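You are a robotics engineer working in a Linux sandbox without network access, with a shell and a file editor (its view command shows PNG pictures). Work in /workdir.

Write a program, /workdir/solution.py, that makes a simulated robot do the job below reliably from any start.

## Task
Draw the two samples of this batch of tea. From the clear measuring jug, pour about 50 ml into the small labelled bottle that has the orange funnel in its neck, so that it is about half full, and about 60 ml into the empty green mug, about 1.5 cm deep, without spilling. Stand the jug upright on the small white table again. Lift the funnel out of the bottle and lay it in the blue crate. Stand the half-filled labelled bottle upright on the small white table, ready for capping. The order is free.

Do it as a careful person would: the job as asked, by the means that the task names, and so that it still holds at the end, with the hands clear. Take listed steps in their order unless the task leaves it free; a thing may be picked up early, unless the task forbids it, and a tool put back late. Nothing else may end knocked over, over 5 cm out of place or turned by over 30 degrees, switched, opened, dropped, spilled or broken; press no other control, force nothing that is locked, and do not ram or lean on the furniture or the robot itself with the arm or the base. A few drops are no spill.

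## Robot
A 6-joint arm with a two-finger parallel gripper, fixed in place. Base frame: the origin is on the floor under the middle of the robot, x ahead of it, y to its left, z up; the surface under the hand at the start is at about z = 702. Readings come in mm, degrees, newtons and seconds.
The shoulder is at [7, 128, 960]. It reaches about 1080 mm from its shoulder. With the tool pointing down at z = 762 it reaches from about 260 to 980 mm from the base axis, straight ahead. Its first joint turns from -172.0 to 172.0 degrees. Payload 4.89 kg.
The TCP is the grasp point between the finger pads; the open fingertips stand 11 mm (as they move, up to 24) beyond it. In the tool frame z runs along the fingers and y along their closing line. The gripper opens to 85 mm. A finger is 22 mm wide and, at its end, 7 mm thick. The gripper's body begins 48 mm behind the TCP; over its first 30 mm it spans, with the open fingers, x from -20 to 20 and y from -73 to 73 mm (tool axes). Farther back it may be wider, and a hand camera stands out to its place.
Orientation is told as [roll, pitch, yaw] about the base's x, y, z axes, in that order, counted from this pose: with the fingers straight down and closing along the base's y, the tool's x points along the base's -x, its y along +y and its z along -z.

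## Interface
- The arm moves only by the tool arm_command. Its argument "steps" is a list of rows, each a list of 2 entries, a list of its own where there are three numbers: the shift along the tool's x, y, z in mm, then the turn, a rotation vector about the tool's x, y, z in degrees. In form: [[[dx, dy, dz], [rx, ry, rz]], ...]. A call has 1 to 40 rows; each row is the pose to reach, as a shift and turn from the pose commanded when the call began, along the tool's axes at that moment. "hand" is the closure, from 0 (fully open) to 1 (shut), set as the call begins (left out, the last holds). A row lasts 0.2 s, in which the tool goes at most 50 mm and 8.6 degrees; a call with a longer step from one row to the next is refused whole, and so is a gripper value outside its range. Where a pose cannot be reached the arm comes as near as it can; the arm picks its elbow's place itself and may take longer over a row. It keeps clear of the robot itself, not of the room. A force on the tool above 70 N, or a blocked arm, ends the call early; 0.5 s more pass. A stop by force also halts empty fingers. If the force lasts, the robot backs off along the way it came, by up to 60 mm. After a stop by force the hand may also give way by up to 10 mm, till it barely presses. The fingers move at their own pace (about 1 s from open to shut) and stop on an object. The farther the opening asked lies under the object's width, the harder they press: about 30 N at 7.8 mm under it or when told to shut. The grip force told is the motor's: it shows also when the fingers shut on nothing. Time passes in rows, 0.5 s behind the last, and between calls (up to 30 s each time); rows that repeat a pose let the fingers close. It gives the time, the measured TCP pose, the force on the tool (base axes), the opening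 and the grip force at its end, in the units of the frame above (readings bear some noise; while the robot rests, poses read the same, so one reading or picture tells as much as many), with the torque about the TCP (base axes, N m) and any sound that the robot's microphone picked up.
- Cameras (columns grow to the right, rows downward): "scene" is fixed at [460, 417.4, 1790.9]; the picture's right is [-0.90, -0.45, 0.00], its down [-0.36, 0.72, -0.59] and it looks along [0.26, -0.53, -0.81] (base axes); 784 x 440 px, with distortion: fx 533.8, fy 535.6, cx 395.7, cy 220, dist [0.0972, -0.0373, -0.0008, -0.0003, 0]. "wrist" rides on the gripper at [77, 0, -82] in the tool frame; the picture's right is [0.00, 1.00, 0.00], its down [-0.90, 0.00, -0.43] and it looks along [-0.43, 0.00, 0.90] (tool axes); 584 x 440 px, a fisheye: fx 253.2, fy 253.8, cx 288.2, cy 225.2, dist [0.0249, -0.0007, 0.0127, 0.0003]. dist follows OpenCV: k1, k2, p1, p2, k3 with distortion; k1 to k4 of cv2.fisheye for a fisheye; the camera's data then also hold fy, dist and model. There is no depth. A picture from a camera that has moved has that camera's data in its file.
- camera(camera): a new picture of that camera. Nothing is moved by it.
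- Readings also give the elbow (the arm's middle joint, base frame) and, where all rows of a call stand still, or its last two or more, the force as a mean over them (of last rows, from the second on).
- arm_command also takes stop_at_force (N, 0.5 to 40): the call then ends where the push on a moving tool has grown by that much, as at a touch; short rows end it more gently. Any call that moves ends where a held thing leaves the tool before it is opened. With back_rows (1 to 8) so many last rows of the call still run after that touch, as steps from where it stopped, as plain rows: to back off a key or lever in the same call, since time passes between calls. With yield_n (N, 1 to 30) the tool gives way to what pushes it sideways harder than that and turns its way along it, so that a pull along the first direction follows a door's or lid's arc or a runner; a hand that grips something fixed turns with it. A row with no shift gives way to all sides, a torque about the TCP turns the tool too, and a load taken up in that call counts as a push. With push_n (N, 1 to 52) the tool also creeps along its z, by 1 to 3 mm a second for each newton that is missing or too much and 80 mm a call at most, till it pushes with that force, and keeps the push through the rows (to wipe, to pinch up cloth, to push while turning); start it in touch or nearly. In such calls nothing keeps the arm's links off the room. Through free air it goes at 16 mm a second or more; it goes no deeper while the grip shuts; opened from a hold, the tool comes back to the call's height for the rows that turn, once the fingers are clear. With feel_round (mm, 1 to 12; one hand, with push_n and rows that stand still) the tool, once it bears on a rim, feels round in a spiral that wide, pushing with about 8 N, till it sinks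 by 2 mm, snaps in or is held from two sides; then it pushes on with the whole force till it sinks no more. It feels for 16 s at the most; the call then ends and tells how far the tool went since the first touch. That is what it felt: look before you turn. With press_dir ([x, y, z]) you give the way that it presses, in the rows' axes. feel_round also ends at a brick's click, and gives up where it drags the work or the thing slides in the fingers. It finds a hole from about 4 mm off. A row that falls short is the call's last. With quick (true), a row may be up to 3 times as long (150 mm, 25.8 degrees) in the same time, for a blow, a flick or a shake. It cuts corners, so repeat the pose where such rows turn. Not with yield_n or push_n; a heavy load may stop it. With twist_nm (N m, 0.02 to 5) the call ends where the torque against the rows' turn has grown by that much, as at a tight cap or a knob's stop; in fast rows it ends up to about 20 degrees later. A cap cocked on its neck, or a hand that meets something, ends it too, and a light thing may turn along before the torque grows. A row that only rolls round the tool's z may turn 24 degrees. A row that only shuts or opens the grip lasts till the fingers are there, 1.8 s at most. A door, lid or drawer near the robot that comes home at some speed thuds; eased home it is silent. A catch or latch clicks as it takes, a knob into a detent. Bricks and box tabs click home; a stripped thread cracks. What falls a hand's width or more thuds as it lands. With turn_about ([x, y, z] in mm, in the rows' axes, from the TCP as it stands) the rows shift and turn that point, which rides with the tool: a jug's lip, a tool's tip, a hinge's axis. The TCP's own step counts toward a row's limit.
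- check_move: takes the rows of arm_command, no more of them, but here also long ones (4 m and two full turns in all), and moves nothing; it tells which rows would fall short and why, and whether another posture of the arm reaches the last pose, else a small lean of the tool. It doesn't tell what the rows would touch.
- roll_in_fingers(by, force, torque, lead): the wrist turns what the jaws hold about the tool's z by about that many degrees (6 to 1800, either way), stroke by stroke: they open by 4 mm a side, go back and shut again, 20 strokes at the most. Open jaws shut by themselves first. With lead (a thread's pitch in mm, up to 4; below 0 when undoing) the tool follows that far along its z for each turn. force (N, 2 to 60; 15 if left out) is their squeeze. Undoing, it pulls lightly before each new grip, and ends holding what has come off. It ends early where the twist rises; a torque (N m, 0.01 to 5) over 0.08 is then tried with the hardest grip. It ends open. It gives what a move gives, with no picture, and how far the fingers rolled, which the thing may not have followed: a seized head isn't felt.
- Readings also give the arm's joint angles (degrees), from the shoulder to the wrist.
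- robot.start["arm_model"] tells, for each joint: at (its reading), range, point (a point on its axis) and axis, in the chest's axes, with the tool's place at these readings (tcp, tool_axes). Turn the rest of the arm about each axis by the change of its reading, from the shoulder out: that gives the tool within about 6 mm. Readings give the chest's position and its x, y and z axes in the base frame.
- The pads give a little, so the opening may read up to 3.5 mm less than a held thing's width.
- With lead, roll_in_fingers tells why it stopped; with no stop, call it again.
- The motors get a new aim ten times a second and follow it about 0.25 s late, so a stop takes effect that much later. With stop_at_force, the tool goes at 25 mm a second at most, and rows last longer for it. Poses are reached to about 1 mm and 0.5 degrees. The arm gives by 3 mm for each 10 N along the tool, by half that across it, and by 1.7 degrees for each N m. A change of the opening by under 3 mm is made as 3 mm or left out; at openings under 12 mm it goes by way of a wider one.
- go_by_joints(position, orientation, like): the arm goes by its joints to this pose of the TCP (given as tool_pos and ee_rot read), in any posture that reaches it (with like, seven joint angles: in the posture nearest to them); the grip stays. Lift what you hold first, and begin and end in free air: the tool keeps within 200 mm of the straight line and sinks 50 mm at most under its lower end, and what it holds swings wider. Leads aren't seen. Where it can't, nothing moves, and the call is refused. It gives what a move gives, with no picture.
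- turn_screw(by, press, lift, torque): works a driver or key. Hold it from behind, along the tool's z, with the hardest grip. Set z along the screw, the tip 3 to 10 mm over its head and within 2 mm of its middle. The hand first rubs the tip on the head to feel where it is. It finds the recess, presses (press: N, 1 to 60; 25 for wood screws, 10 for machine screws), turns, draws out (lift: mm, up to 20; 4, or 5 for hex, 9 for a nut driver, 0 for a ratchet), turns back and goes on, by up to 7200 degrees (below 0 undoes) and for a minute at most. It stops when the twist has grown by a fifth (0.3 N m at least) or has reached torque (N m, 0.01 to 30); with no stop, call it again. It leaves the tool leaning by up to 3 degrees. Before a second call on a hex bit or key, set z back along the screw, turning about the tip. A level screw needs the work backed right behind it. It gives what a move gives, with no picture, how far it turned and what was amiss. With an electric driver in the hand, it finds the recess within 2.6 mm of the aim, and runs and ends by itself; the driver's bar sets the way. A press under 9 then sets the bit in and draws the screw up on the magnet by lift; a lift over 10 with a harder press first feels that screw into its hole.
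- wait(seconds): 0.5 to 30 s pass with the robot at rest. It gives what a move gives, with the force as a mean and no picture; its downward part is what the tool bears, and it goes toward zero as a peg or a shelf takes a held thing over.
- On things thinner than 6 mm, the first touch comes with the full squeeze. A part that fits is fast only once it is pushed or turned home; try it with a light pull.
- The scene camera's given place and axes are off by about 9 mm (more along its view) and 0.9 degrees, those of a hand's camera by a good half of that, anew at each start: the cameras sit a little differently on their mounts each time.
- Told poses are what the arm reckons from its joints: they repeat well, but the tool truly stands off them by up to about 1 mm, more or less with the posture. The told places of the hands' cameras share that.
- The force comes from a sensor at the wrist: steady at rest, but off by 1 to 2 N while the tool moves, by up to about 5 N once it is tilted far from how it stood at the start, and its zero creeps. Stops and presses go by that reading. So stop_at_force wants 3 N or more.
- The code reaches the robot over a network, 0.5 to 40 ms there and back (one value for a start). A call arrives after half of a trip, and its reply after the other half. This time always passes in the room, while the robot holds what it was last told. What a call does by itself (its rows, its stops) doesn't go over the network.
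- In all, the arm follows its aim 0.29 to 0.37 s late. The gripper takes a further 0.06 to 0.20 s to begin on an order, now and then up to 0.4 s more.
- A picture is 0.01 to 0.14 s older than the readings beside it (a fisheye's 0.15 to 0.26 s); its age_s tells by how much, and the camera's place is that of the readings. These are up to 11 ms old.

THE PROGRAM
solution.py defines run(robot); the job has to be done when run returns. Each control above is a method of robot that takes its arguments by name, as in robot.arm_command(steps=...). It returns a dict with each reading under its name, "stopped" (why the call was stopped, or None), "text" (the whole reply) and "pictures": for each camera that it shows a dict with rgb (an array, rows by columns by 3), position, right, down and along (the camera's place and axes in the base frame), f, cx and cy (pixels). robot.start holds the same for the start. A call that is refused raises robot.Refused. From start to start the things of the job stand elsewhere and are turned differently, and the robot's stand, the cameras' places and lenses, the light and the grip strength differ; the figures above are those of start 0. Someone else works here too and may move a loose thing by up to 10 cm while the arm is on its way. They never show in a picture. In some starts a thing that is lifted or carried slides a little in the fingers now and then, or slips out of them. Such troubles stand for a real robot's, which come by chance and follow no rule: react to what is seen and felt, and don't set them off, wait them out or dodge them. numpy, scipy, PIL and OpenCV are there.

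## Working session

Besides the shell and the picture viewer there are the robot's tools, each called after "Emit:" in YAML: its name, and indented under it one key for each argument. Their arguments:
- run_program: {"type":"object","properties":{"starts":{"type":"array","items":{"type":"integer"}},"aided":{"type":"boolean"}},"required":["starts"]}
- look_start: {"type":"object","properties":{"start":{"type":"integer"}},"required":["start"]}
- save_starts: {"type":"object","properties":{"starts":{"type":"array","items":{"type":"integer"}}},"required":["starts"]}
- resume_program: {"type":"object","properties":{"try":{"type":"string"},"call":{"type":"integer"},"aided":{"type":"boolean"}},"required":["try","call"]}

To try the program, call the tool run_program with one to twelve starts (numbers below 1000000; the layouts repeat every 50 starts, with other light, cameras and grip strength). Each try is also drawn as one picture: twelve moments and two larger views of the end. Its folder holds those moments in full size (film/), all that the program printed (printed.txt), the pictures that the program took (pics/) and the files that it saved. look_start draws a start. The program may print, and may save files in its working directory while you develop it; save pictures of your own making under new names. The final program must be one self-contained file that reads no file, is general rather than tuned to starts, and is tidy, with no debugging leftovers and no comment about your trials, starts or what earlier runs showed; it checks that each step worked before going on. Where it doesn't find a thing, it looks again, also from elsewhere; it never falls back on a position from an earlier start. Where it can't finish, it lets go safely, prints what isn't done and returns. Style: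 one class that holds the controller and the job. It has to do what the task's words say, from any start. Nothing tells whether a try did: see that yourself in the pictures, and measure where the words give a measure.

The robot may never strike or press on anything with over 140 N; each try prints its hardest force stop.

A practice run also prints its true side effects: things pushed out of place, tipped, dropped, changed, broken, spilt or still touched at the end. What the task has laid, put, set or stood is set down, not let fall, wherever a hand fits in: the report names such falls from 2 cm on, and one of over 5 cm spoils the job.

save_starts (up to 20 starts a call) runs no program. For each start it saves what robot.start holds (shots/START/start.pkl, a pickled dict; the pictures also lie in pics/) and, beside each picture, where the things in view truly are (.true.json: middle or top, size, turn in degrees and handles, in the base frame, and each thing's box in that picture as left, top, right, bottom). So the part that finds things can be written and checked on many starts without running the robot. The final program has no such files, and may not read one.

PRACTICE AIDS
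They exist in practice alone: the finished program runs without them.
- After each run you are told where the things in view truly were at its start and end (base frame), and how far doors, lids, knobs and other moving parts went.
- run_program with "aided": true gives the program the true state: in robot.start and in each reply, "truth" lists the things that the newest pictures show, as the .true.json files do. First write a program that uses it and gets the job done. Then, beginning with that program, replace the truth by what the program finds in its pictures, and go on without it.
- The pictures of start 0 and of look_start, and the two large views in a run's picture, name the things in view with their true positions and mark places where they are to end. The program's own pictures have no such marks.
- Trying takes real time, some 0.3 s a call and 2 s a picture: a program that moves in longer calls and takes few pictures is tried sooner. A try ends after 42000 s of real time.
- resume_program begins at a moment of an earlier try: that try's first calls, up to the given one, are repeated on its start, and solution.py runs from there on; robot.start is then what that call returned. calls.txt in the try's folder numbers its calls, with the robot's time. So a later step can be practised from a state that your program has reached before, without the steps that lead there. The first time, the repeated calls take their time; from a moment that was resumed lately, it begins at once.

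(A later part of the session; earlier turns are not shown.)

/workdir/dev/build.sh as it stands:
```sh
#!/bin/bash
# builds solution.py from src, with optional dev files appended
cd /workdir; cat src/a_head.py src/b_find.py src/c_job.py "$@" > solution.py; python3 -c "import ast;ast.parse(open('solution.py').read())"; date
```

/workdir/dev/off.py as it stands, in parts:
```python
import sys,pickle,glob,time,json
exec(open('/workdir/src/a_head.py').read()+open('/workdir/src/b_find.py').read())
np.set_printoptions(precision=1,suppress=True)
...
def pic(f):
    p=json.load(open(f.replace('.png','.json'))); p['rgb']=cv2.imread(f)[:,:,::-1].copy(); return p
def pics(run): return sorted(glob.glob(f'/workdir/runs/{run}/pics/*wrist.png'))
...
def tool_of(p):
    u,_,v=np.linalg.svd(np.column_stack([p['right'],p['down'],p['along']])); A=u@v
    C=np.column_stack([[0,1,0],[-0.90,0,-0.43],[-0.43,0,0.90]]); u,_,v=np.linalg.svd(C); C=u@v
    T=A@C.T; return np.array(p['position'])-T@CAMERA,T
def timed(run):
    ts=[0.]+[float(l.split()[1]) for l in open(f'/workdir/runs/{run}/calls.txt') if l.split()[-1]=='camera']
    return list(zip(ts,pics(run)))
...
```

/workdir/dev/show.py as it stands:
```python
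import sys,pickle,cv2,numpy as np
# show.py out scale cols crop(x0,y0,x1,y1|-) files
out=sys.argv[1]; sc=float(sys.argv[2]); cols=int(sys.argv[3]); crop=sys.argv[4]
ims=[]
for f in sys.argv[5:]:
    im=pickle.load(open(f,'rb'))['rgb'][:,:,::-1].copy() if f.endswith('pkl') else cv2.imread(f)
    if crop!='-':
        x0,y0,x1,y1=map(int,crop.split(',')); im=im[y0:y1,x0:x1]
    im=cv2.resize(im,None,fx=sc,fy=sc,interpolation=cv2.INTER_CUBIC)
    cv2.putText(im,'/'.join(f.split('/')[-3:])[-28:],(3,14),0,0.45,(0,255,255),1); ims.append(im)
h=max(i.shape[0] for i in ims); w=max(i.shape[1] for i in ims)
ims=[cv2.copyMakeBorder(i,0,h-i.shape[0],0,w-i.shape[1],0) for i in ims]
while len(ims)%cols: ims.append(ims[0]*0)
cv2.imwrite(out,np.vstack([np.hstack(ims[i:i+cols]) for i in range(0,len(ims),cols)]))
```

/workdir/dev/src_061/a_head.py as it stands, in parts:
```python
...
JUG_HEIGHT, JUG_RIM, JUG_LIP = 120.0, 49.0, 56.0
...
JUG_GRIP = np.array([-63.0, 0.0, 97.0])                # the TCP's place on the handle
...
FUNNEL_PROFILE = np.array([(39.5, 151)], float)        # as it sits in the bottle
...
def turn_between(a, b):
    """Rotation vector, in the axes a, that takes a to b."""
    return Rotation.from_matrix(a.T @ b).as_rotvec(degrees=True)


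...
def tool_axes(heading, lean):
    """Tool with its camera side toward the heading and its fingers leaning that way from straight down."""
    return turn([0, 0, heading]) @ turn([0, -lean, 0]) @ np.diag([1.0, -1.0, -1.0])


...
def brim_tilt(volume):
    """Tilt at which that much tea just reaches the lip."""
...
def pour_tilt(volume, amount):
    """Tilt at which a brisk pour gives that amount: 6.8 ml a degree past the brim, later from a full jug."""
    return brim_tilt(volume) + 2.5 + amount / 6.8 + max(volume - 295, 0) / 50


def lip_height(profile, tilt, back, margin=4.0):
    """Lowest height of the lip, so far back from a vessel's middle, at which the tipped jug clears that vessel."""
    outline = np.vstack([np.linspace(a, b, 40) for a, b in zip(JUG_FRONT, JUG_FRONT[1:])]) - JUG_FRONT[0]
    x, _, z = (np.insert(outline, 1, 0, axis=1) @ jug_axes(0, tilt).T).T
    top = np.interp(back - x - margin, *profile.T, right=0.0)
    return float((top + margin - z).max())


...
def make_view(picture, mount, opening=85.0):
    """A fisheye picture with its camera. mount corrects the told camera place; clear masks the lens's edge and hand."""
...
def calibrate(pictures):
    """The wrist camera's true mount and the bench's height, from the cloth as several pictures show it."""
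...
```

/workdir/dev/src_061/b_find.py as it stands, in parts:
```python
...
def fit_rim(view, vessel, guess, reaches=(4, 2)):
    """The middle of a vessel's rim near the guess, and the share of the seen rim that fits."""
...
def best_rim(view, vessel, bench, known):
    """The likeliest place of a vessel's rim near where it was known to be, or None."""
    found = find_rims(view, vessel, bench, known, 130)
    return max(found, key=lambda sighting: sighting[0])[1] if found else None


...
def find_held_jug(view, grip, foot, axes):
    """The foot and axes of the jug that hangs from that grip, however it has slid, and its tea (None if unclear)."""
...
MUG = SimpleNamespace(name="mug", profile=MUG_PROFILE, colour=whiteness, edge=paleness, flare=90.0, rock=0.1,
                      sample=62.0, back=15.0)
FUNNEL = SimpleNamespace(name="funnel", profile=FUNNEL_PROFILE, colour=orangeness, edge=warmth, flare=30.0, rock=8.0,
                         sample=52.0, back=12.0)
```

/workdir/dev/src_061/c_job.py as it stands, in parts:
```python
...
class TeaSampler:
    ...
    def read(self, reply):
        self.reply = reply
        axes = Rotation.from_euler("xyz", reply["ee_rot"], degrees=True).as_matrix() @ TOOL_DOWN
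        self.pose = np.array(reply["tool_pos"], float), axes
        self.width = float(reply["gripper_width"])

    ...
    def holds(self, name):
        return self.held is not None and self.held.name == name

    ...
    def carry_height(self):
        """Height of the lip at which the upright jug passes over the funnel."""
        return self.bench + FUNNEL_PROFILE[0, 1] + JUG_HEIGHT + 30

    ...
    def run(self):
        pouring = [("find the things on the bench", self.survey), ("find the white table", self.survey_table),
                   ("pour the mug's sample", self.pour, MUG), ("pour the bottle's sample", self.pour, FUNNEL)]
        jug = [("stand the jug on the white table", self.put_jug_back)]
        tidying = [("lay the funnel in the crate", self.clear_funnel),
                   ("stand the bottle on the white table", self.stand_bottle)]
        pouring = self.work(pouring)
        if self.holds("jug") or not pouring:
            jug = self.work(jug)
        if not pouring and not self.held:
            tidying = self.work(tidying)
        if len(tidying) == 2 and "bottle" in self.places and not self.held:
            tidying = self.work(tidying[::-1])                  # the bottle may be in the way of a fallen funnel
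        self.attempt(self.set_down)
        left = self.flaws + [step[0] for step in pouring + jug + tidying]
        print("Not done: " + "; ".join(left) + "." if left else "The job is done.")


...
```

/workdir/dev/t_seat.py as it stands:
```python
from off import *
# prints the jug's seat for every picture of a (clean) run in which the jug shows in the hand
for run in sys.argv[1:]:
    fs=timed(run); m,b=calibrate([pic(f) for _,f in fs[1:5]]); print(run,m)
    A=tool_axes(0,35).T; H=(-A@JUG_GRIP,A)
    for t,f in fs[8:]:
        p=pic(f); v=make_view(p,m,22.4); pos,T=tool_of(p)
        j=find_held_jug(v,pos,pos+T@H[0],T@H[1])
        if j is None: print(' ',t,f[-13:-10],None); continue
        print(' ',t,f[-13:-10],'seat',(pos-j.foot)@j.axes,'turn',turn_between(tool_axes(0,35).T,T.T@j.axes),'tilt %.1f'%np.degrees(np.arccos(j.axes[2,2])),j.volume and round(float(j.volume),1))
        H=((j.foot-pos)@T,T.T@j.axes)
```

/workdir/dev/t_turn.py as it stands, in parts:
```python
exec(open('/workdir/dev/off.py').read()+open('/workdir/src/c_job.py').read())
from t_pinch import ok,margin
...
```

```bash
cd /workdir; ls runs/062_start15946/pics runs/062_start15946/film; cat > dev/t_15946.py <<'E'
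from off import *
fs=timed('061_start15946'); m,b=calibrate([pic(f) for _,f in fs[1:5]]); print(m)
A=tool_axes(0,35).T; H=(-A@JUG_GRIP,A)
todo=[f for t,f in fs if 135<t<170]; todo=todo[:-1]+pics('062_start15946')+todo[-1:]
for f in todo:
    p=pic(f); v=make_view(p,m,22.4); pos,T=tool_of(p)
    j=find_held_jug(v,pos,pos+T@H[0],T@H[1])
    if j is None: print(f[-30:],None); continue
    lip=j.foot+j.axes@[JUG_LIP,0,JUG_HEIGHT]
    print(f[-28:],'tcp',pos,'seat',(pos-j.foot)@j.axes,'turn',turn_between(A,T.T@j.axes),'tilt %.1f'%np.degrees(np.arccos(j.axes[2,2])),'lip',lip,'centre',j.foot+j.axes@[-15,0,60])
    H=((j.foot-pos)@T,T.T@j.axes)
    print('     funnel',best_rim(v,FUNNEL,702,np.array([570,-50,853.])), fit_rim(v,FUNNEL,np.array([570,-50,853.]),(8,4,2)))
E
cd dev; python3 t_15946.py; cd ..; python3 dev/show.py /tmp/a.png 1 2 - runs/061_start15946/pics/131_wrist.png $(ls runs/062_start15946/pics/*wrist.png | tail -1)
```

```text
runs/062_start15946/film:
00_0s.png
01_13s.png
02_31s.png
03_41s.png
04_54s.png
05_65s.png
06_85s.png
07_96s.png
08_107s.png
09_121s.png
10_151s.png
11_161s.png

runs/062_start15946/pics:
138_wrist.json
138_wrist.png
[-2.1  1.   3.3  0.4  0.5  0.1]
tart15946/pics/121_wrist.png tcp [712.9  28.1 983.1] seat [-66.6   0.3 100.6] turn [ 0.2  3.5 -0. ] tilt 0.3 lip [ 627.9  116.4 1003.3] centre [677.   65.6 942.8]
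     funnel [569.8 -49.4 853. ] (array([569.8, -49.4, 853. ]), 0.9861111111111112)
tart15946/pics/125_wrist.png tcp [583.4 221.5 982.8] seat [-66.5   0.2  99.9] turn [-0.2  3.9  0. ] tilt 0.4 lip [ 480.9  289.  1002.2] centre [540.7 250.1 942.6]
     funnel None (array([570., -50., 853.]), 0.0)
tart15946/pics/131_wrist.png tcp [450.8 -56.9 949.7] seat [-66.9   0.2 101.3] turn [0. 6. 0.] tilt 41.1 lip [555.5 -50.6 883.1] centre [462.8 -56.9 884.5]
     funnel None (array([568. , -50.2, 853. ]), 0.8412698412698413)
tart15946/pics/133_wrist.png tcp [449.4 -58.4 943.4] seat [-66.9   0.2 101.4] turn [ 0.1  6.  -0. ] tilt 39.3 lip [556.  -51.5 879.9] centre [463.3 -57.8 878.5]
     funnel None (array([568., -50., 853.]), 0.859375)
tart15946/pics/138_wrist.png tcp [446.9 -58.4 939.7] seat [-70.    0.1 104.2] turn [-0.   6.8  0. ] tilt 38.3 lip [555.4 -50.9 874. ] centre [462.7 -57.9 870.8]
     funnel None (array([574.2, -50. , 853. ]), 0.14035087719298245)
tart15946/pics/142_wrist.png tcp [444.9  56.4 984.4] seat [-69.5   0.2 102.6] turn [ 0.1 20.9 -0. ] tilt 15.1 lip [549.3 126.4 968.6] centre [479.3  79.6 929.1]
     funnel None (array([572.9, -56.1, 853. ]), 0.0)
```

View /tmp/a.png

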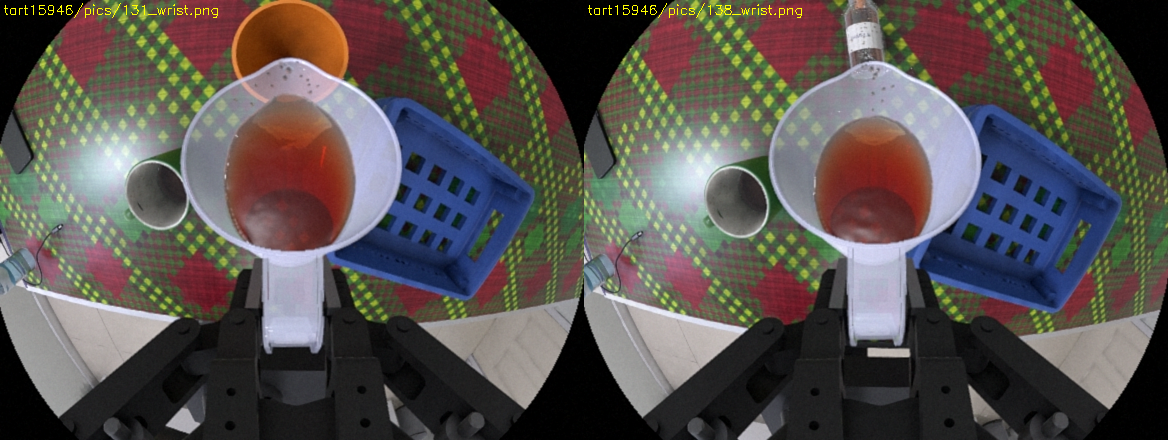

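```bash
cd /workdir && python3 - <<'E'
def rep(p,a,b):
    s=open(p).read(); assert s.count(a)==1,(s.count(a),a); open(p,'w').write(s.replace(a,b))
rep('src/a_head.py','def lip_height(profile, tilt, back, margin=4.0):','def lip_height(profile, tilt, back, margin=10.0):')
rep('src/c_job.py','''passes over the funnel."""
        return self.bench + FUNNEL_PROFILE[0, 1] + JUG_HEIGHT + 30''','''passes over the funnel, even if it swings in the fingers."""
        return self.bench + FUNNEL_PROFILE[0, 1] + JUG_HEIGHT + 50''')
rep('src/c_job.py','''        if self.holds("jug") or not pouring:
''','''        if self.jug:
''')
E
cd dev && python3 - <<'E'
from off import *
for v in (MUG,FUNNEL):
    print(v.name)
    for m in (4,10):
        print('  ',m,[(t,round(lip_height(v.profile,t,v.back,m)-v.profile[0,1])) for t in (0,15,25,31,33,37,39,42,46,50,54,58)])
print(brim_tilt(369),pour_tilt(369,62),brim_tilt(307),pour_tilt(307,52))
E
cd ..; awk 'length>120{print FILENAME": "FNR}' src/*.py
```

```text
mug
   4 [(0, 124), (15, 107), (25, 76), (31, 56), (33, 51), (37, 42), (39, 38), (42, 32), (46, 26), (50, 21), (54, 16), (58, 12)]
   10 [(0, 130), (15, 115), (25, 92), (31, 71), (33, 65), (37, 55), (39, 50), (42, 44), (46, 37), (50, 31), (54, 26), (58, 21)]
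funnel
   4 [(0, 124), (15, 69), (25, 44), (31, 34), (33, 31), (37, 27), (39, 25), (42, 23), (46, 19), (50, 17), (54, 14), (58, 11)]
   10 [(0, 130), (15, 91), (25, 60), (31, 48), (33, 45), (37, 41), (39, 38), (42, 34), (46, 30), (50, 27), (54, 23), (58, 21)]
39.86233923068679 52.95998628951032 46.277153067179654 56.66421189070907
```

```bash
cd /workdir && dev/build.sh && rm -rf dev/src_063 && cp -r src dev/src_063 && cp solution.py dev/cand_063.py
```

```text
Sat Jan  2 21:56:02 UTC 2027
```

Emit:
run_program:
  starts: [17026,17133,17208,17342,17446,17519,17604,17711,17823,17936,18047,18115]

```text
start 17026: the program ran to its end; ended at 228 s after 142 calls; force stops 0; side effects: none; picture: runs/063_start17026/film.png
truly, at the start (base frame, mm): measuring jug middle [957.0, 181.0, 1009.0], turned 10.0 degrees; labelled sample bottle middle [620.0, 0.0, 756.0], turned -90.0 degrees; tasting mug middle [763.0, 78.0, 749.0], turned 114.0 degrees; white lap table top [1015.0, 0.0, 949.0], turned -90.0 degrees; small orange funnel middle [620.0, 0.0, 815.0], turned -90.0 degrees; crate top [473.0, -390.0, 714.0], turned -107.0 degrees
truly, at the end (base frame, mm): measuring jug middle [959.0, 181.0, 1009.0], turned 10.0 degrees; labelled sample bottle middle [913.0, -187.0, 1003.0], turned -138.0 degrees; tasting mug middle [763.0, 78.0, 749.0], turned 114.0 degrees; white lap table top [1015.0, 0.0, 949.0], turned -90.0 degrees; small orange funnel middle [440.0, -359.0, 735.0], turned -131.0 degrees; white screw cap middle [977.0, -159.0, 956.0], turned -30.0 degrees; white screw cap middle [977.0, -120.0, 956.0], turned 120.0 degrees; open tea bottle middle [940.0, -5.0, 1003.0], turned 50.0 degrees; white screw cap middle [992.0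, -86.0, 956.0], turned -90.0 degrees; white screw cap middle [1075.0, -107.0, 1053.0], turned 145.0 degrees; white screw cap middle [1088.0, -160.0, 1053.0], turned -168.0 degrees; white screw cap middle [1074.0, -62.0, 1053.0], turned 98.0 degrees; small tea bottle middle [1075.0, -107.0, 1003.0], turned 145.0 degrees; open tea bottle middle [942.0, 95.0, 1003.0], turned -20.0 degrees; small tea bottle middle [1088.0, -160.0, 1003.0], turned -168.0 degrees; white lap table middle [1006.0, -1.0, 932.0], turned -90.0 degrees
truly, parts that move: left table leg turns from 0 (shut) to 99 (open) degrees: -0 at the start, -0 to -0 on the way, -0 at the end; right table leg turns from 0 (shut) to 99 (open) degrees: -0 at the start, -0 to -0 on the way, -0 at the end
Poured 59 ml into the mug.
Poured 55 ml into the funnel.
The job is done.

start 17133: the program ran to its end; ended at 220 s after 140 calls; force stops 0; side effects: none; picture: runs/063_start17133/film.png
truly, at the start (base frame, mm): measuring jug middle [907.0, 131.0, 1009.0], turned 10.0 degrees; labelled sample bottle middle [570.0, -50.0, 756.0], turned -90.0 degrees; tasting mug middle [282.0, 93.0, 749.0], turned 159.0 degrees; white lap table top [965.0, -50.0, 949.0], turned -90.0 degrees; small orange funnel middle [570.0, -50.0, 815.0], turned -90.0 degrees; crate top [365.0, -384.0, 714.0], turned -96.0 degrees
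truly, at the end (base frame, mm): measuring jug middle [908.0, 131.0, 1009.0], turned 10.0 degrees; labelled sample bottle middle [865.0, -236.0, 1003.0], turned -135.0 degrees; tasting mug middle [282.0, 93.0, 749.0], turned 159.0 degrees; white lap table top [965.0, -50.0, 949.0], turned -90.0 degrees; small orange funnel middle [331.0, -358.0, 735.0], turned -115.0 degrees; crate top [365.0, -384.0, 714.0], turned -96.0 degrees; white screw cap middle [927.0, -209.0, 956.0], turned -30.0 degrees; open tea bottle middle [890.0, -55.0, 1003.0], turned 50.0 degrees; white screw cap middle [927.0, -170.0, 956.0], turned 120.0 degrees; white screw cap middle [942.0, -136.0, 956.0], turned -90.0 degrees; white screw cap middle [1025.0, -157.0, 1053.0], turned 145.0 degrees; white screw cap middle [1038.0, -210.0, 1053.0], turned -168.0 degrees; white screw cap middle [1024.0, -112.0, 1053.0], turned 98.0 degrees; open tea bottle middle [892.0, 45.0, 1003.0], turned -20.0 degrees; small tea bottle middle [1025.0, -157.0, 1003.0], turned 145.0 degrees; small tea bottle middle [1038.0, -210.0, 1003.0], turned -168.0 degrees
truly, parts that move: phone side button slides from 0 (shut) to 1 (open) mm: -0 at the start, -0 to -0 on the way, -0 at the end; right table leg turns from 0 (shut) to 99 (open) degrees: -0 at the start, -0 to -0 on the way, -0 at the end
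Poured 63 ml into the mug.
Poured 51 ml into the funnel.
The job is done.

start 17208: the program ran to its end; ended at 261 s after 163 calls; force stops 0; side effects: none; picture: runs/063_start17208/film.png
truly, at the start (base frame, mm): measuring jug middle [957.0, 81.0, 1009.0], turned 10.0 degrees; labelled sample bottle middle [620.0, -100.0, 756.0], turned -90.0 degrees; tasting mug middle [727.0, 108.0, 749.0], turned -169.0 degrees; white lap table top [1015.0, -100.0, 949.0], turned -90.0 degrees; small orange funnel middle [620.0, -100.0, 815.0], turned -90.0 degrees; crate top [358.0, -302.0, 714.0], turned -53.0 degrees
truly, at the end (base frame, mm): measuring jug middle [960.0, 84.0, 1009.0], turned 10.0 degrees; labelled sample bottle middle [915.0, -283.0, 1003.0], turned -133.0 degrees; tasting mug middle [727.0, 108.0, 749.0], turned -169.0 degrees; white lap table top [1015.0, -100.0, 949.0], turned -90.0 degrees; small orange funnel middle [331.0, -329.0, 735.0], turned -22.0 degrees; white screw cap middle [977.0, -259.0, 956.0], turned -30.0 degrees; open tea bottle middle [940.0, -105.0, 1003.0], turned 50.0 degrees; white screw cap middle [977.0, -220.0, 956.0], turned 120.0 degrees; white screw cap middle [992.0, -186.0, 956.0], turned -90.0 degrees; white screw cap middle [1075.0, -207.0, 1053.0], turned 145.0 degrees; white screw cap middle [1088.0, -260.0, 1053.0], turned -168.0 degrees; open tea bottle middle [942.0, -5.0, 1003.0], turned -20.0 degrees; white screw cap middle [1074.0, -162.0, 1053.0], turned 98.0 degrees; small tea bottle middle [1075.0, -207.0, 1003.0], turned 145.0 degrees; white lap table middle [1006.0, -101.0, 932.0], turned -90.0 degrees; small tea bottle middle [1088.0, -260.0, 1003.0], turned -168.0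 degrees
truly, parts that move: left table leg turns from 0 (shut) to 99 (open) degrees: -0 at the start, -0 to -0 on the way, -0 at the end; phone side button slides from 0 (shut) to 1 (open) mm: -0 at the start, -0 to -0 on the way, -0 at the end
Trouble: the jug slid in the fingers as it was lifted.
Poured 65 ml into the mug.
Poured 53 ml into the funnel.
The job is done.

start 17342: the program ran to its end; ended at 327 s after 199 calls; force stops 0; side effects: none; picture: runs/063_start17342/film.png
truly, at the start (base frame, mm): measuring jug middle [937.0, 137.0, 1009.0], turned 177.0 degrees; labelled sample bottle middle [620.0, -50.0, 756.0], turned -90.0 degrees; tasting mug middle [678.0, 197.0, 749.0], turned -9.0 degrees; white lap table top [1015.0, -50.0, 949.0], turned -90.0 degrees; small orange funnel middle [620.0, -50.0, 815.0], turned -90.0 degrees; crate top [552.0, -353.0, 714.0], turned -22.0 degrees
truly, at the end (base frame, mm): measuring jug middle [919.0, 137.0, 1009.0], turned 13.0 degrees; labelled sample bottle middle [915.0, -230.0, 1003.0], turned -136.0 degrees; tasting mug middle [678.0, 197.0, 749.0], turned -9.0 degrees; white lap table top [1015.0, -50.0, 949.0], turned -90.0 degrees; small orange funnel middle [519.0, -385.0, 735.0], turned -42.0 degrees; crate top [552.0, -353.0, 714.0], turned -22.0 degrees; white screw cap middle [977.0, -209.0, 956.0], turned -30.0 degrees; open tea bottle middle [940.0, -55.0, 1003.0], turned 50.0 degrees; white screw cap middle [977.0, -170.0, 956.0], turned 120.0 degrees; white screw cap middle [992.0, -136.0, 956.0], turned -90.0 degrees; white screw cap middle [1075.0, -157.0, 1053.0], turned 145.0 degrees; white screw cap middle [1088.0, -210.0, 1053.0], turned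 -168.0 degrees; open tea bottle middle [942.0, 45.0, 1003.0], turned -20.0 degrees; white screw cap middle [1074.0, -112.0, 1053.0], turned 98.0 degrees; small tea bottle middle [1075.0, -157.0, 1003.0], turned 145.0 degrees; white lap table middle [1006.0, -51.0, 932.0], turned -90.0 degrees
truly, parts that move: left table leg turns from 0 (shut) to 99 (open) degrees: -0 at the start, -0 to -0 on the way, -0 at the end; phone side button slides from 0 (shut) to 1 (open) mm: -0 at the start, -0 to -0 on the way, -0 at the end; right table leg turns from 0 (shut) to 99 (open) degrees: -0 at the start, -0 to -0 on the way, -0 at the end
Poured 61 ml into the mug.
Poured 51 ml into the funnel.
The job is done.

start 17446: the program ran to its end; ended at 235 s after 147 calls; force stops 0; side effects: none; picture: runs/063_start17446/film.png
truly, at the start (base frame, mm): measuring jug middle [907.0, 131.0, 1009.0], turned 10.0 degrees; labelled sample bottle middle [570.0, -50.0, 756.0], turned -90.0 degrees; tasting mug middle [434.0, 96.0, 749.0], turned 121.0 degrees; white lap table top [965.0, -50.0, 949.0], turned -90.0 degrees; small orange funnel middle [570.0, -50.0, 815.0], turned -90.0 degrees; crate top [429.0, -260.0, 714.0], turned -106.0 degrees; open tea bottle middle [890.0, -55.0, 1003.0], turned 50.0 degrees
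truly, at the end (base frame, mm): measuring jug middle [908.0, 131.0, 1009.0], turned 10.0 degrees; labelled sample bottle middle [864.0, -234.0, 1003.0], turned -135.0 degrees; tasting mug middle [434.0, 96.0, 749.0], turned 121.0 degrees; white lap table top [965.0, -50.0, 949.0], turned -90.0 degrees; small orange funnel middle [393.0, -230.0, 735.0], turned -124.0 degrees; white screw cap middle [927.0, -209.0, 956.0], turned -30.0 degrees; open tea bottle middle [890.0, -55.0, 1003.0], turned 50.0 degrees; white screw cap middle [927.0, -170.0, 956.0], turned 120.0 degrees; white screw cap middle [942.0, -136.0, 956.0], turned -90.0 degrees; white screw cap middle [1025.0, -157.0, 1053.0], turned 145.0 degrees; white screw cap middle [1038.0, -210.0, 1053.0], turned -168.0 degrees; white screw cap middle [1024.0, -112.0, 1053.0], turned 98.0 degrees; open tea bottle middle [892.0, 45.0, 1003.0], turned -20.0 degrees; small tea bottle middle [1025.0, -157.0, 1003.0], turned 145.0 degrees; white lap table middle [956.0, -51.0, 932.0], turned -90.0 degrees; small tea bottle middle [1038.0, -210.0, 1003.0], turned -168.0 degrees
truly, parts that move: left table leg turns from 0 (shut) to 99 (open) degrees: -0 at the start, -0 to -0 on the way, -0 at the end
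Poured 61 ml into the mug.
Poured 52 ml into the funnel.
The job is done.

start 17519: the program ran to its end; ended at 288 s after 171 calls; force stops 0; side effects: none; picture: runs/063_start17519/film.png
truly, at the start (base frame, mm): measuring jug middle [907.0, 131.0, 1009.0], turned 10.0 degrees; labelled sample bottle middle [570.0, -50.0, 756.0], turned -90.0 degrees; tasting mug middle [327.0, 112.0, 749.0], turned -50.0 degrees; white lap table top [965.0, -50.0, 949.0], turned -90.0 degrees; small orange funnel middle [570.0, -50.0, 815.0], turned -90.0 degrees; crate top [362.0, -390.0, 714.0], turned -74.0 degrees
truly, at the end (base frame, mm): measuring jug middle [910.0, 131.0, 1009.0], turned 10.0 degrees; labelled sample bottle middle [863.0, -237.0, 1003.0], turned -139.0 degrees; tasting mug middle [327.0, 112.0, 749.0], turned -50.0 degrees; white lap table top [965.0, -50.0, 949.0], turned -90.0 degrees; small orange funnel middle [333.0, -423.0, 735.0], turned -34.0 degrees; crate top [362.0, -390.0, 714.0], turned -74.0 degrees; white screw cap middle [927.0, -209.0, 956.0], turned -30.0 degrees; white screw cap middle [927.0, -170.0, 956.0], turned 120.0 degrees; open tea bottle middle [890.0, -55.0, 1003.0], turned 50.0 degrees; white screw cap middle [942.0, -136.0, 956.0], turned -90.0 degrees; white screw cap middle [1025.0, -157.0, 1053.0], turned 145.0 degrees; white screw cap middle [1038.0, -210.0, 1053.0], turned -168.0 degrees; white screw cap middle [1024.0, -112.0, 1053.0], turned 98.0 degrees; open tea bottle middle [892.0, 45.0, 1003.0], turned -20.0 degrees; small tea bottle middle [1025.0, -157.0, 1003.0], turned 145.0 degrees; small tea bottle middle [1038.0, -210.0, 1003.0], turned -168.0 degrees
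truly, parts that move: phone side button slides from 0 (shut) to 1 (open) mm: -0 at the start, -0 to -0 on the way, -0 at the end; right table leg turns from 0 (shut) to 99 (open) degrees: -0 at the start, -0 to -0 on the way, -0 at the end
Poured 60 ml into the mug.
Poured 59 ml into the funnel.
The job is done.

start 17604: the program ran to its end; ended at 235 s after 149 calls; force stops 0; side effects: none; picture: runs/063_start17604/film.png
truly, at the start (base frame, mm): measuring jug middle [907.0, 181.0, 1009.0], turned 10.0 degrees; labelled sample bottle middle [570.0, 0.0, 756.0], turned -90.0 degrees; tasting mug middle [534.0, 163.0, 749.0], turned 46.0 degrees; white lap table top [965.0, 0.0, 949.0], turned -90.0 degrees; small orange funnel middle [570.0, 0.0, 815.0], turned -90.0 degrees; crate top [450.0, -351.0, 714.0], turned -74.0 degrees
truly, at the end (base frame, mm): measuring jug middle [908.0, 179.0, 1009.0], turned 12.0 degrees; labelled sample bottle middle [863.0, -181.0, 1003.0], turned -137.0 degrees; tasting mug middle [534.0, 163.0, 749.0], turned 46.0 degrees; white lap table top [965.0, 0.0, 949.0], turned -90.0 degrees; small orange funnel middle [422.0, -383.0, 735.0], turned -34.0 degrees; crate top [450.0, -351.0, 714.0], turned -74.0 degrees; white screw cap middle [927.0, -159.0, 956.0], turned -30.0 degrees; open tea bottle middle [890.0, -5.0, 1003.0], turned 50.0 degrees; white screw cap middle [927.0, -120.0, 956.0], turned 120.0 degrees; white screw cap middle [942.0, -86.0, 956.0], turned -90.0 degrees; white screw cap middle [1025.0, -107.0, 1053.0], turned 145.0 degrees; white screw cap middle [1038.0, -160.0, 1053.0], turned -168.0 degrees; white screw cap middle [1024.0, -62.0, 1053.0], turned 98.0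 degrees; open tea bottle middle [892.0, 95.0, 1003.0], turned -20.0 degrees; small tea bottle middle [1025.0, -107.0, 1003.0], turned 145.0 degrees; white lap table middle [956.0, -1.0, 932.0], turned -90.0 degrees
truly, parts that move: left table leg turns from 0 (shut) to 99 (open) degrees: -0 at the start, -0 to -0 on the way, -0 at the end; right table leg turns from 0 (shut) to 99 (open) degrees: -0 at the start, -0 to -0 on the way, -0 at the end
Poured 60 ml into the mug.
Poured 52 ml into the funnel.
The job is done.

start 17711: the program ran to its end; ended at 243 s after 153 calls; force stops 0; side effects: none; picture: runs/063_start17711/film.png
truly, at the start (base frame, mm): measuring jug middle [907.0, 181.0, 1009.0], turned 10.0 degrees; labelled sample bottle middle [570.0, 0.0, 756.0], turned -90.0 degrees; tasting mug middle [594.0, 233.0, 749.0], turned 81.0 degrees; white lap table top [965.0, 0.0, 949.0], turned -90.0 degrees; small orange funnel middle [570.0, 0.0, 815.0], turned -90.0 degrees; crate top [601.0, -214.0, 714.0], turned -98.0 degrees
truly, at the end (base frame, mm): measuring jug middle [909.0, 182.0, 1009.0], turned 10.0 degrees; labelled sample bottle middle [864.0, -190.0, 1003.0], turned -168.0 degrees; tasting mug middle [594.0, 233.0, 749.0], turned 81.0 degrees; white lap table top [965.0, 0.0, 949.0], turned -90.0 degrees; small orange funnel middle [633.0, -244.0, 735.0], turned 50.0 degrees; crate top [601.0, -214.0, 714.0], turned -98.0 degrees; white screw cap middle [927.0, -159.0, 956.0], turned -30.0 degrees; white screw cap middle [927.0, -120.0, 956.0], turned 120.0 degrees; open tea bottle middle [890.0, -5.0, 1003.0], turned 50.0 degrees; white screw cap middle [942.0, -86.0, 956.0], turned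 -90.0 degrees; white screw cap middle [1025.0, -107.0, 1053.0], turned 145.0 degrees; white screw cap middle [1038.0, -160.0, 1053.0], turned -168.0 degrees; white screw cap middle [1024.0, -62.0, 1053.0], turned 98.0 degrees; small tea bottle middle [1025.0, -107.0, 1003.0], turned 145.0 degrees; open tea bottle middle [892.0, 95.0, 1003.0], turned -20.0 degrees; small tea bottle middle [1038.0, -160.0, 1003.0], turned -168.0 degrees
truly, parts that move: phone side button slides from 0 (shut) to 1 (open) mm: -0 at the start, -0 to -0 on the way, -0 at the end; right table leg turns from 0 (shut) to 99 (open) degrees: -0 at the start, -0 to -0 on the way, -0 at the end
Poured 59 ml into the mug.
Poured 52 ml into the funnel.
The job is done.

start 17823: the program ran to its end; ended at 235 s after 147 calls; force stops 0; side effects: none; picture: runs/063_start17823/film.png
truly, at the start (base frame, mm): measuring jug middle [907.0, 181.0, 1009.0], turned 10.0 degrees; labelled sample bottle middle [570.0, 0.0, 756.0], turned -90.0 degrees; tasting mug middle [571.0, 159.0, 749.0], turned -112.0 degrees; white lap table top [965.0, 0.0, 949.0], turned -90.0 degrees; small orange funnel middle [570.0, 0.0, 815.0], turned -90.0 degrees; crate top [417.0, -318.0, 714.0], turned -158.0 degrees
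truly, at the end (base frame, mm): measuring jug middle [909.0, 181.0, 1009.0], turned 10.0 degrees; labelled sample bottle middle [864.0, -184.0, 1003.0], turned -137.0 degrees; tasting mug middle [571.0, 159.0, 749.0], turned -112.0 degrees; white lap table top [965.0, 0.0, 949.0], turned -90.0 degrees; small orange funnel middle [386.0, -293.0, 735.0], turned -119.0 degrees; crate top [417.0, -318.0, 714.0], turned -158.0 degrees; white screw cap middle [927.0, -159.0, 956.0], turned -30.0 degrees; white screw cap middle [927.0, -120.0, 956.0], turned 120.0 degrees; open tea bottle middle [890.0, -5.0, 1003.0], turned 50.0 degrees; white screw cap middle [942.0, -86.0, 956.0], turned -90.0 degrees; white screw cap middle [1025.0, -107.0, 1053.0], turned 145.0 degrees; white screw cap middle [1038.0, -160.0, 1053.0], turned -168.0 degrees; white screw cap middle [1024.0, -62.0, 1053.0], turned 98.0 degrees; open tea bottle middle [892.0, 95.0, 1003.0], turned -20.0 degrees; small tea bottle middle [1025.0, -107.0, 1003.0], turned 145.0 degrees; small tea bottle middle [1038.0, -160.0, 1003.0], turned -168.0 degrees
truly, parts that move: phone side button slides from 0 (shut) to 1 (open) mm: -0 at the start, -0 to -0 on the way, -0 at the end; right table leg turns from 0 (shut) to 99 (open) degrees: -0 at the start, -0 to -0 on the way, -0 at the end
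Poured 64 ml into the mug.
Poured 52 ml into the funnel.
The job is done.

start 17936: the program ran to its end; ended at 242 s after 144 calls; force stops 0; side effects: none; picture: runs/063_start17936/film.png
truly, at the start (base frame, mm): measuring jug middle [957.0, 81.0, 1009.0], turned 10.0 degrees; labelled sample bottle middle [620.0, -100.0, 756.0], turned -90.0 degrees; tasting mug middle [825.0, 91.0, 749.0], turned -45.0 degrees; white lap table top [1015.0, -100.0, 949.0], turned -90.0 degrees; small orange funnel middle [620.0, -100.0, 815.0], turned -90.0 degrees; crate top [594.0, -545.0, 714.0], turned -5.0 degrees
truly, at the end (base frame, mm): measuring jug middle [959.0, 81.0, 1009.0], turned 10.0 degrees; labelled sample bottle middle [914.0, -279.0, 1003.0], turned -133.0 degrees; tasting mug middle [825.0, 91.0, 749.0], turned -45.0 degrees; white lap table top [1015.0, -100.0, 949.0], turned -90.0 degrees; small orange funnel middle [603.0, -577.0, 735.0], turned 20.0 degrees; crate top [594.0, -545.0, 714.0], turned -5.0 degrees; white screw cap middle [977.0, -259.0, 956.0], turned -30.0 degrees; open tea bottle middle [940.0, -105.0, 1003.0], turned 50.0 degrees; white screw cap middle [977.0, -220.0, 956.0], turned 120.0 degrees; white screw cap middle [992.0, -186.0, 956.0], turned -90.0 degrees; white screw cap middle [1075.0, -207.0, 1053.0], turned 145.0 degrees; white screw cap middle [1088.0, -260.0, 1053.0], turned -168.0 degrees; open tea bottle middle [942.0, -5.0, 1003.0], turned -20.0 degrees; white screw cap middle [1074.0, -162.0, 1053.0], turned 98.0 degrees; small tea bottle middle [1075.0, -207.0, 1003.0], turned 145.0 degrees; white lap table middle [1006.0, -101.0, 932.0], turned -90.0 degrees
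truly, parts that move: left table leg turns from 0 (shut) to 99 (open) degrees: -0 at the start, -0 to -0 on the way, -0 at the end; phone side button slides from 0 (shut) to 1 (open) mm: -0 at the start, -0 to -0 on the way, -0 at the end; right table leg turns from 0 (shut) to 99 (open) degrees: -0 at the start, -0 to -0 on the way, -0 at the end
Poured 64 ml into the mug.
Poured 51 ml into the funnel.
The job is done.

start 18047: the program ran to its end; ended at 234 s after 147 calls; force stops 0; side effects: none; picture: runs/063_start18047/film.png
truly, at the start (base frame, mm): measuring jug middle [907.0, 181.0, 1009.0], turned 10.0 degrees; labelled sample bottle middle [570.0, 0.0, 756.0], turned -90.0 degrees; tasting mug middle [506.0, 195.0, 749.0], turned -5.0 degrees; white lap table top [965.0, 0.0, 949.0], turned -90.0 degrees; small orange funnel middle [570.0, 0.0, 815.0], turned -90.0 degrees; crate top [427.0, -220.0, 714.0], turned -125.0 degrees
truly, at the end (base frame, mm): measuring jug middle [909.0, 182.0, 1009.0], turned 10.0 degrees; labelled sample bottle middle [865.0, -192.0, 1003.0], turned -138.0 degrees; tasting mug middle [506.0, 195.0, 749.0], turned -5.0 degrees; white lap table top [965.0, 0.0, 949.0], turned -90.0 degrees; small orange funnel middle [400.0, -186.0, 735.0], turned -148.0 degrees; crate top [427.0, -220.0, 714.0], turned -125.0 degrees; white screw cap middle [927.0, -159.0, 956.0], turned -30.0 degrees; white screw cap middle [927.0, -120.0, 956.0], turned 120.0 degrees; open tea bottle middle [890.0, -5.0, 1003.0], turned 50.0 degrees; white screw cap middle [942.0, -86.0, 956.0], turned -90.0 degrees; white screw cap middle [1025.0, -107.0, 1053.0], turned 145.0 degrees; white screw cap middle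 [1038.0, -160.0, 1053.0], turned -168.0 degrees; white screw cap middle [1024.0, -62.0, 1053.0], turned 98.0 degrees; small tea bottle middle [1025.0, -107.0, 1003.0], turned 145.0 degrees; open tea bottle middle [892.0, 95.0, 1003.0], turned -20.0 degrees; small tea bottle middle [1038.0, -160.0, 1003.0], turned -168.0 degrees
truly, parts that move: left table leg turns from 0 (shut) to 99 (open) degrees: -0 at the start, -0 to -0 on the way, -0 at the end; right table leg turns from 0 (shut) to 99 (open) degrees: -0 at the start, -0 to -0 on the way, -0 at the end
Poured 59 ml into the mug.
Poured 53 ml into the funnel.
The job is done.

start 18115: the program ran to its end; ended at 229 s after 142 calls; force stops 0; side effects: none; picture: runs/063_start18115/film.png
truly, at the start (base frame, mm): measuring jug middle [957.0, 81.0, 1009.0], turned 10.0 degrees; labelled sample bottle middle [620.0, -100.0, 756.0], turned -90.0 degrees; tasting mug middle [751.0, 101.0, 749.0], turned 29.0 degrees; white lap table top [1015.0, -100.0, 949.0], turned -90.0 degrees; small orange funnel middle [620.0, -100.0, 815.0], turned -90.0 degrees; crate top [388.0, -208.0, 714.0], turned -163.0 degrees
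truly, at the end (base frame, mm): measuring jug middle [960.0, 80.0, 1009.0], turned 11.0 degrees; labelled sample bottle middle [914.0, -278.0, 1003.0], turned -140.0 degrees; tasting mug middle [751.0, 101.0, 749.0], turned 29.0 degrees; white lap table top [1015.0, -100.0, 949.0], turned -90.0 degrees; small orange funnel middle [360.0, -181.0, 735.0], turned -125.0 degrees; crate top [388.0, -208.0, 714.0], turned -163.0 degrees; white screw cap middle [977.0, -259.0, 956.0], turned -30.0 degrees; open tea bottle middle [940.0, -105.0, 1003.0], turned 50.0 degrees; white screw cap middle [977.0, -220.0, 956.0], turned 120.0 degrees; white screw cap middle [992.0, -186.0, 956.0], turned -90.0 degrees; white screw cap middle [1075.0, -207.0, 1053.0], turned 145.0 degrees; white screw cap middle [1088.0, -260.0, 1053.0], turned -168.0 degrees; open tea bottle middle [942.0, -5.0, 1003.0], turned -20.0 degrees; white screw cap middle [1074.0, -162.0, 1053.0], turned 98.0 degrees; small tea bottle middle [1075.0, -207.0, 1003.0], turned 145.0 degrees; white lap table middle [1006.0, -101.0, 932.0], turned -90.0 degrees
truly, parts that move: left table leg turns from 0 (shut) to 99 (open) degrees: -0 at the start, -0 to -0 on the way, -0 at the end; phone side button slides from 0 (shut) to 1 (open) mm: -0 at the start, -0 to -0 on the way, -0 at the end; second counter drawer slides from 0 (shut) to 415 (open) mm: 0 at the start, 0 to 0 on the way, 0 at the end
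Poured 62 ml into the mug.
Poured 51 ml into the funnel.
The job is done.
```

```bash
cd /workdir; cmp solution.py dev/cand_063.py && cmp solution.py runs/063_start17519/solution.py && echo "solution.py is the build that ran"; grep -n -i -E "open\(|pickle|truth|imwrite|note\(|start [0-9]|trial|debug" solution.py; grep -n "print(" solution.py; awk 'length>120' solution.py | wc -l; cd dev; python3 t_seat.py ../runs/063_start17519 2>&1 | grep -v "None$" | cut -c1-120; python3 t_seat.py ../runs/063_start17208 2>&1 | head -8 | cut -c1-120; cd ..; python3 dev/show.py /tmp/a.png 1.0 4 150,60,450,330 $(for d in runs/063_*; do ls $d/pics/*wrist.png | tail -1; done)
```

```text
solution.py is the build that ran
1193:        print(f"Poured {vessel.sample + aim - self.volume:.0f} ml into the {vessel.name}.")
1461:                print(f"Trouble: {mishap}.")
1487:        print("Not done: " + "; ".join(left) + "." if left else "The job is done.")
0
../runs/063_start17519 [ 2.3 -1.1 -9.5 -0.2 -0.3 -0. ]
  40.8 037 seat [-64.6   0.8  94. ] turn [-0.7  0.9 -0. ] tilt 0.9 372.9
  48.5 041 seat [-64.6   0.8  95.6] turn [-0.2 -0.4  0. ] tilt 1.4 372.5
  52.3 044 seat [-64.6   0.8  95.3] turn [-0.2 -0.2  0. ] tilt 0.4 371.3
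  59.0 050 seat [-64.6   0.8  95.2] turn [-0.2 -0.1  0. ] tilt 0.5 368.8
  63.9 055 seat [-64.6   0.9  95.3] turn [-0.2 -0.2  0. ] tilt 0.1 368.5
  70.3 061 seat [-65.9   0.8  97.1] turn [ 0.1  4.  -0. ] tilt 4.0 369.2
  81.1 067 seat [-66.8   0.8  98.7] turn [-0.   7.8  0. ] tilt 36.6 351.7
  82.7 070 seat [-66.8   0.8  98.7] turn [-0.1  7.8  0. ] tilt 33.1 353.9
  101.5 083 seat [-67.4   0.7  98.2] turn [-0.   8.4  0. ] tilt 0.4 308.9
  110.2 089 seat [-67.2   0.7  98.1] turn [ 0.  11.2  0. ] tilt 2.6 310.2
  131.7 100 seat [-67.7   0.7  99.7] turn [ 0.1 15.  -0. ] tilt 43.1 289.7
  133.3 103 seat [-67.7   0.7  99.9] turn [ 0.1 15.  -0. ] tilt 38.9 292.4
  146.4 111 seat [-67.7   0.7  98.9] turn [ 0.1 15.7 -0. ] tilt 0.5 265.3
  156.2 117 seat [-68.1   0.7  99.6] turn [ 0.2 15.2 -0. ] tilt 42.7 240.7
  157.7 119 seat [-68.1   0.7  99.7] turn [ 0.2 15.2 -0. ] tilt 43.1 240.4
  170.5 128 seat [-68.3   0.7  99.4] turn [ 0.3 15.4 -0. ] tilt 0.4 250.7
  177.3 131 seat [-67.8   0.7  98.7] turn [ 0.1 15.9 -0. ] tilt 0.5 254.8
../runs/063_start17208 [-3.4  0.1  0.8  0.   0.3 -0.3]
  28.8 028 None
  40.0 037 seat [-66.    0.4 105.5] turn [0.  2.4 0. ] tilt 2.9 371.7
  58.1 051 None
  60.6 054 None
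  63.3 059 None
  75.2 068 seat [-64.5   0.4  92.7] turn [-0.4  0.8 -0. ] tilt 1.1 371.6
  82.9 072 seat [-64.5   0.5  94. ] turn [-0.2 -0.3 -0. ] tilt 1.2 371.2
```

View /workdir/runs/063_start17519/film.png

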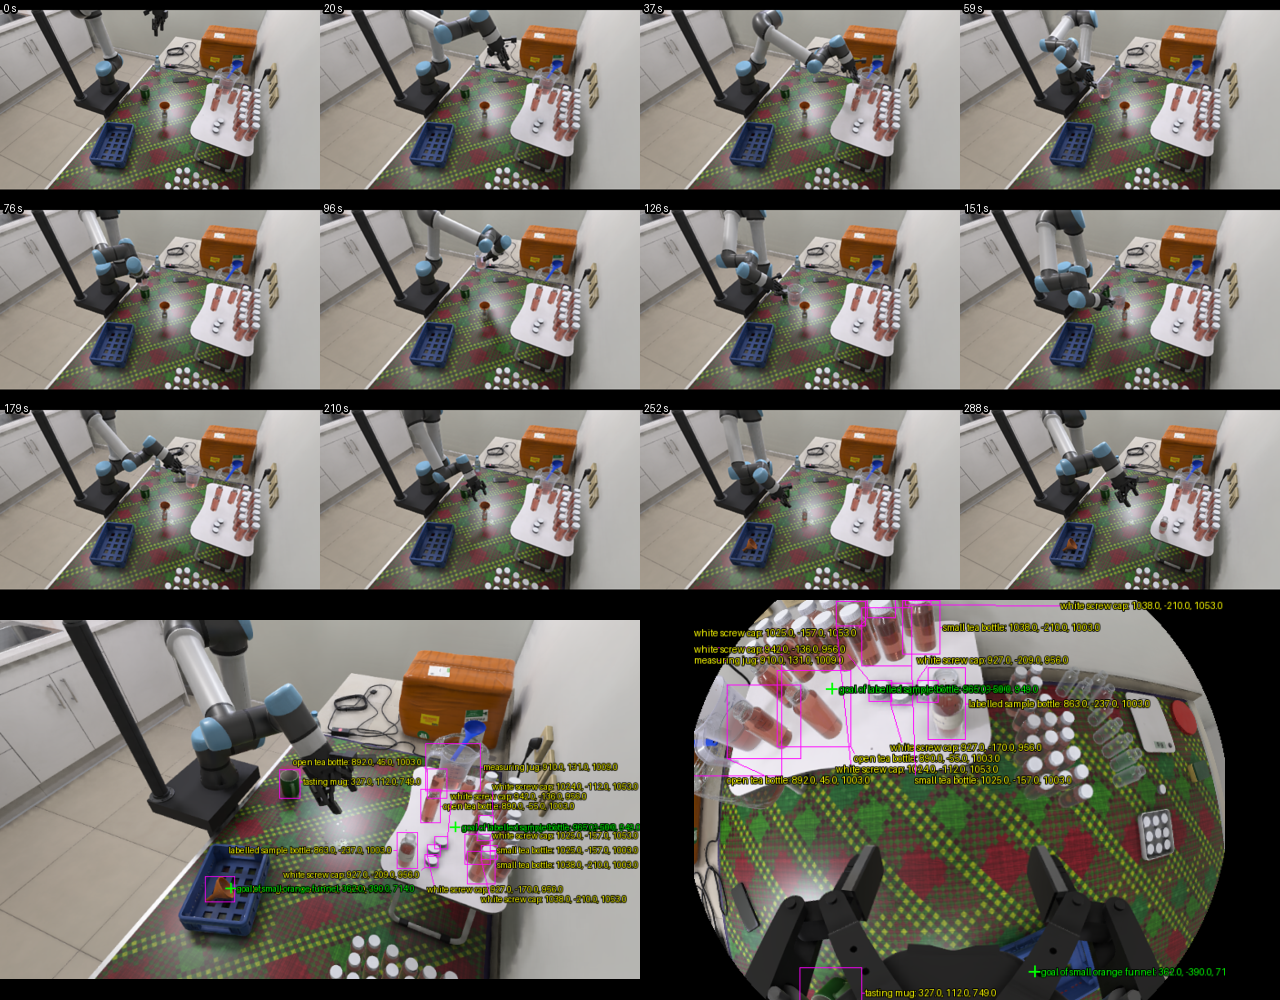

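View /tmp/a.png

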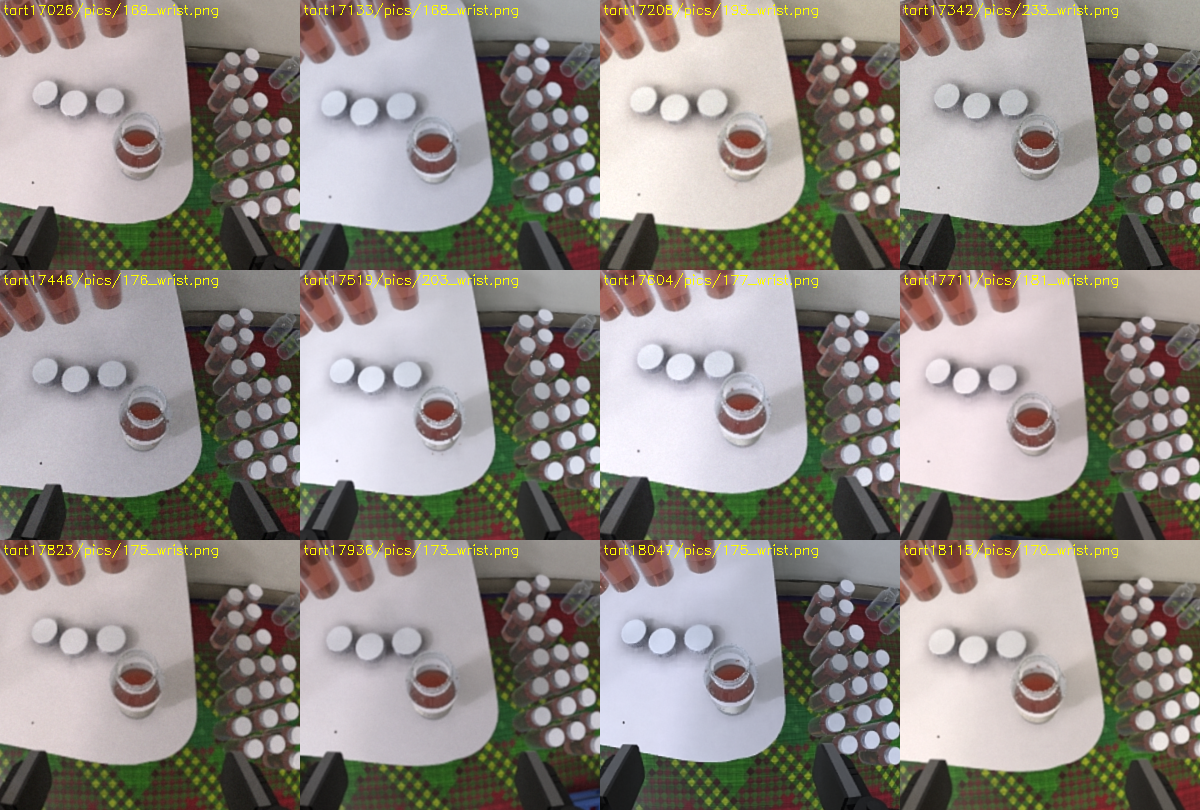

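```bash
cd /workdir && cmp solution.py dev/cand_063.py && echo "solution.py identical to cand_063" && python3 -m py_compile solution.py && wc -l solution.py && grep -nE "open\(|pickle|imwrite|np\.save|np\.load|truth" solution.py; ls; ls -d */063_* 2>/dev/null
```

```text
solution.py identical to cand_063
1491 solution.py
__pycache__
dev
pics
runs
shots
solution.py
src
start0
runs/063_start17026
runs/063_start17133
runs/063_start17208
runs/063_start17342
runs/063_start17446
runs/063_start17519
runs/063_start17604
runs/063_start17711
runs/063_start17823
runs/063_start17936
runs/063_start18047
runs/063_start18115
```

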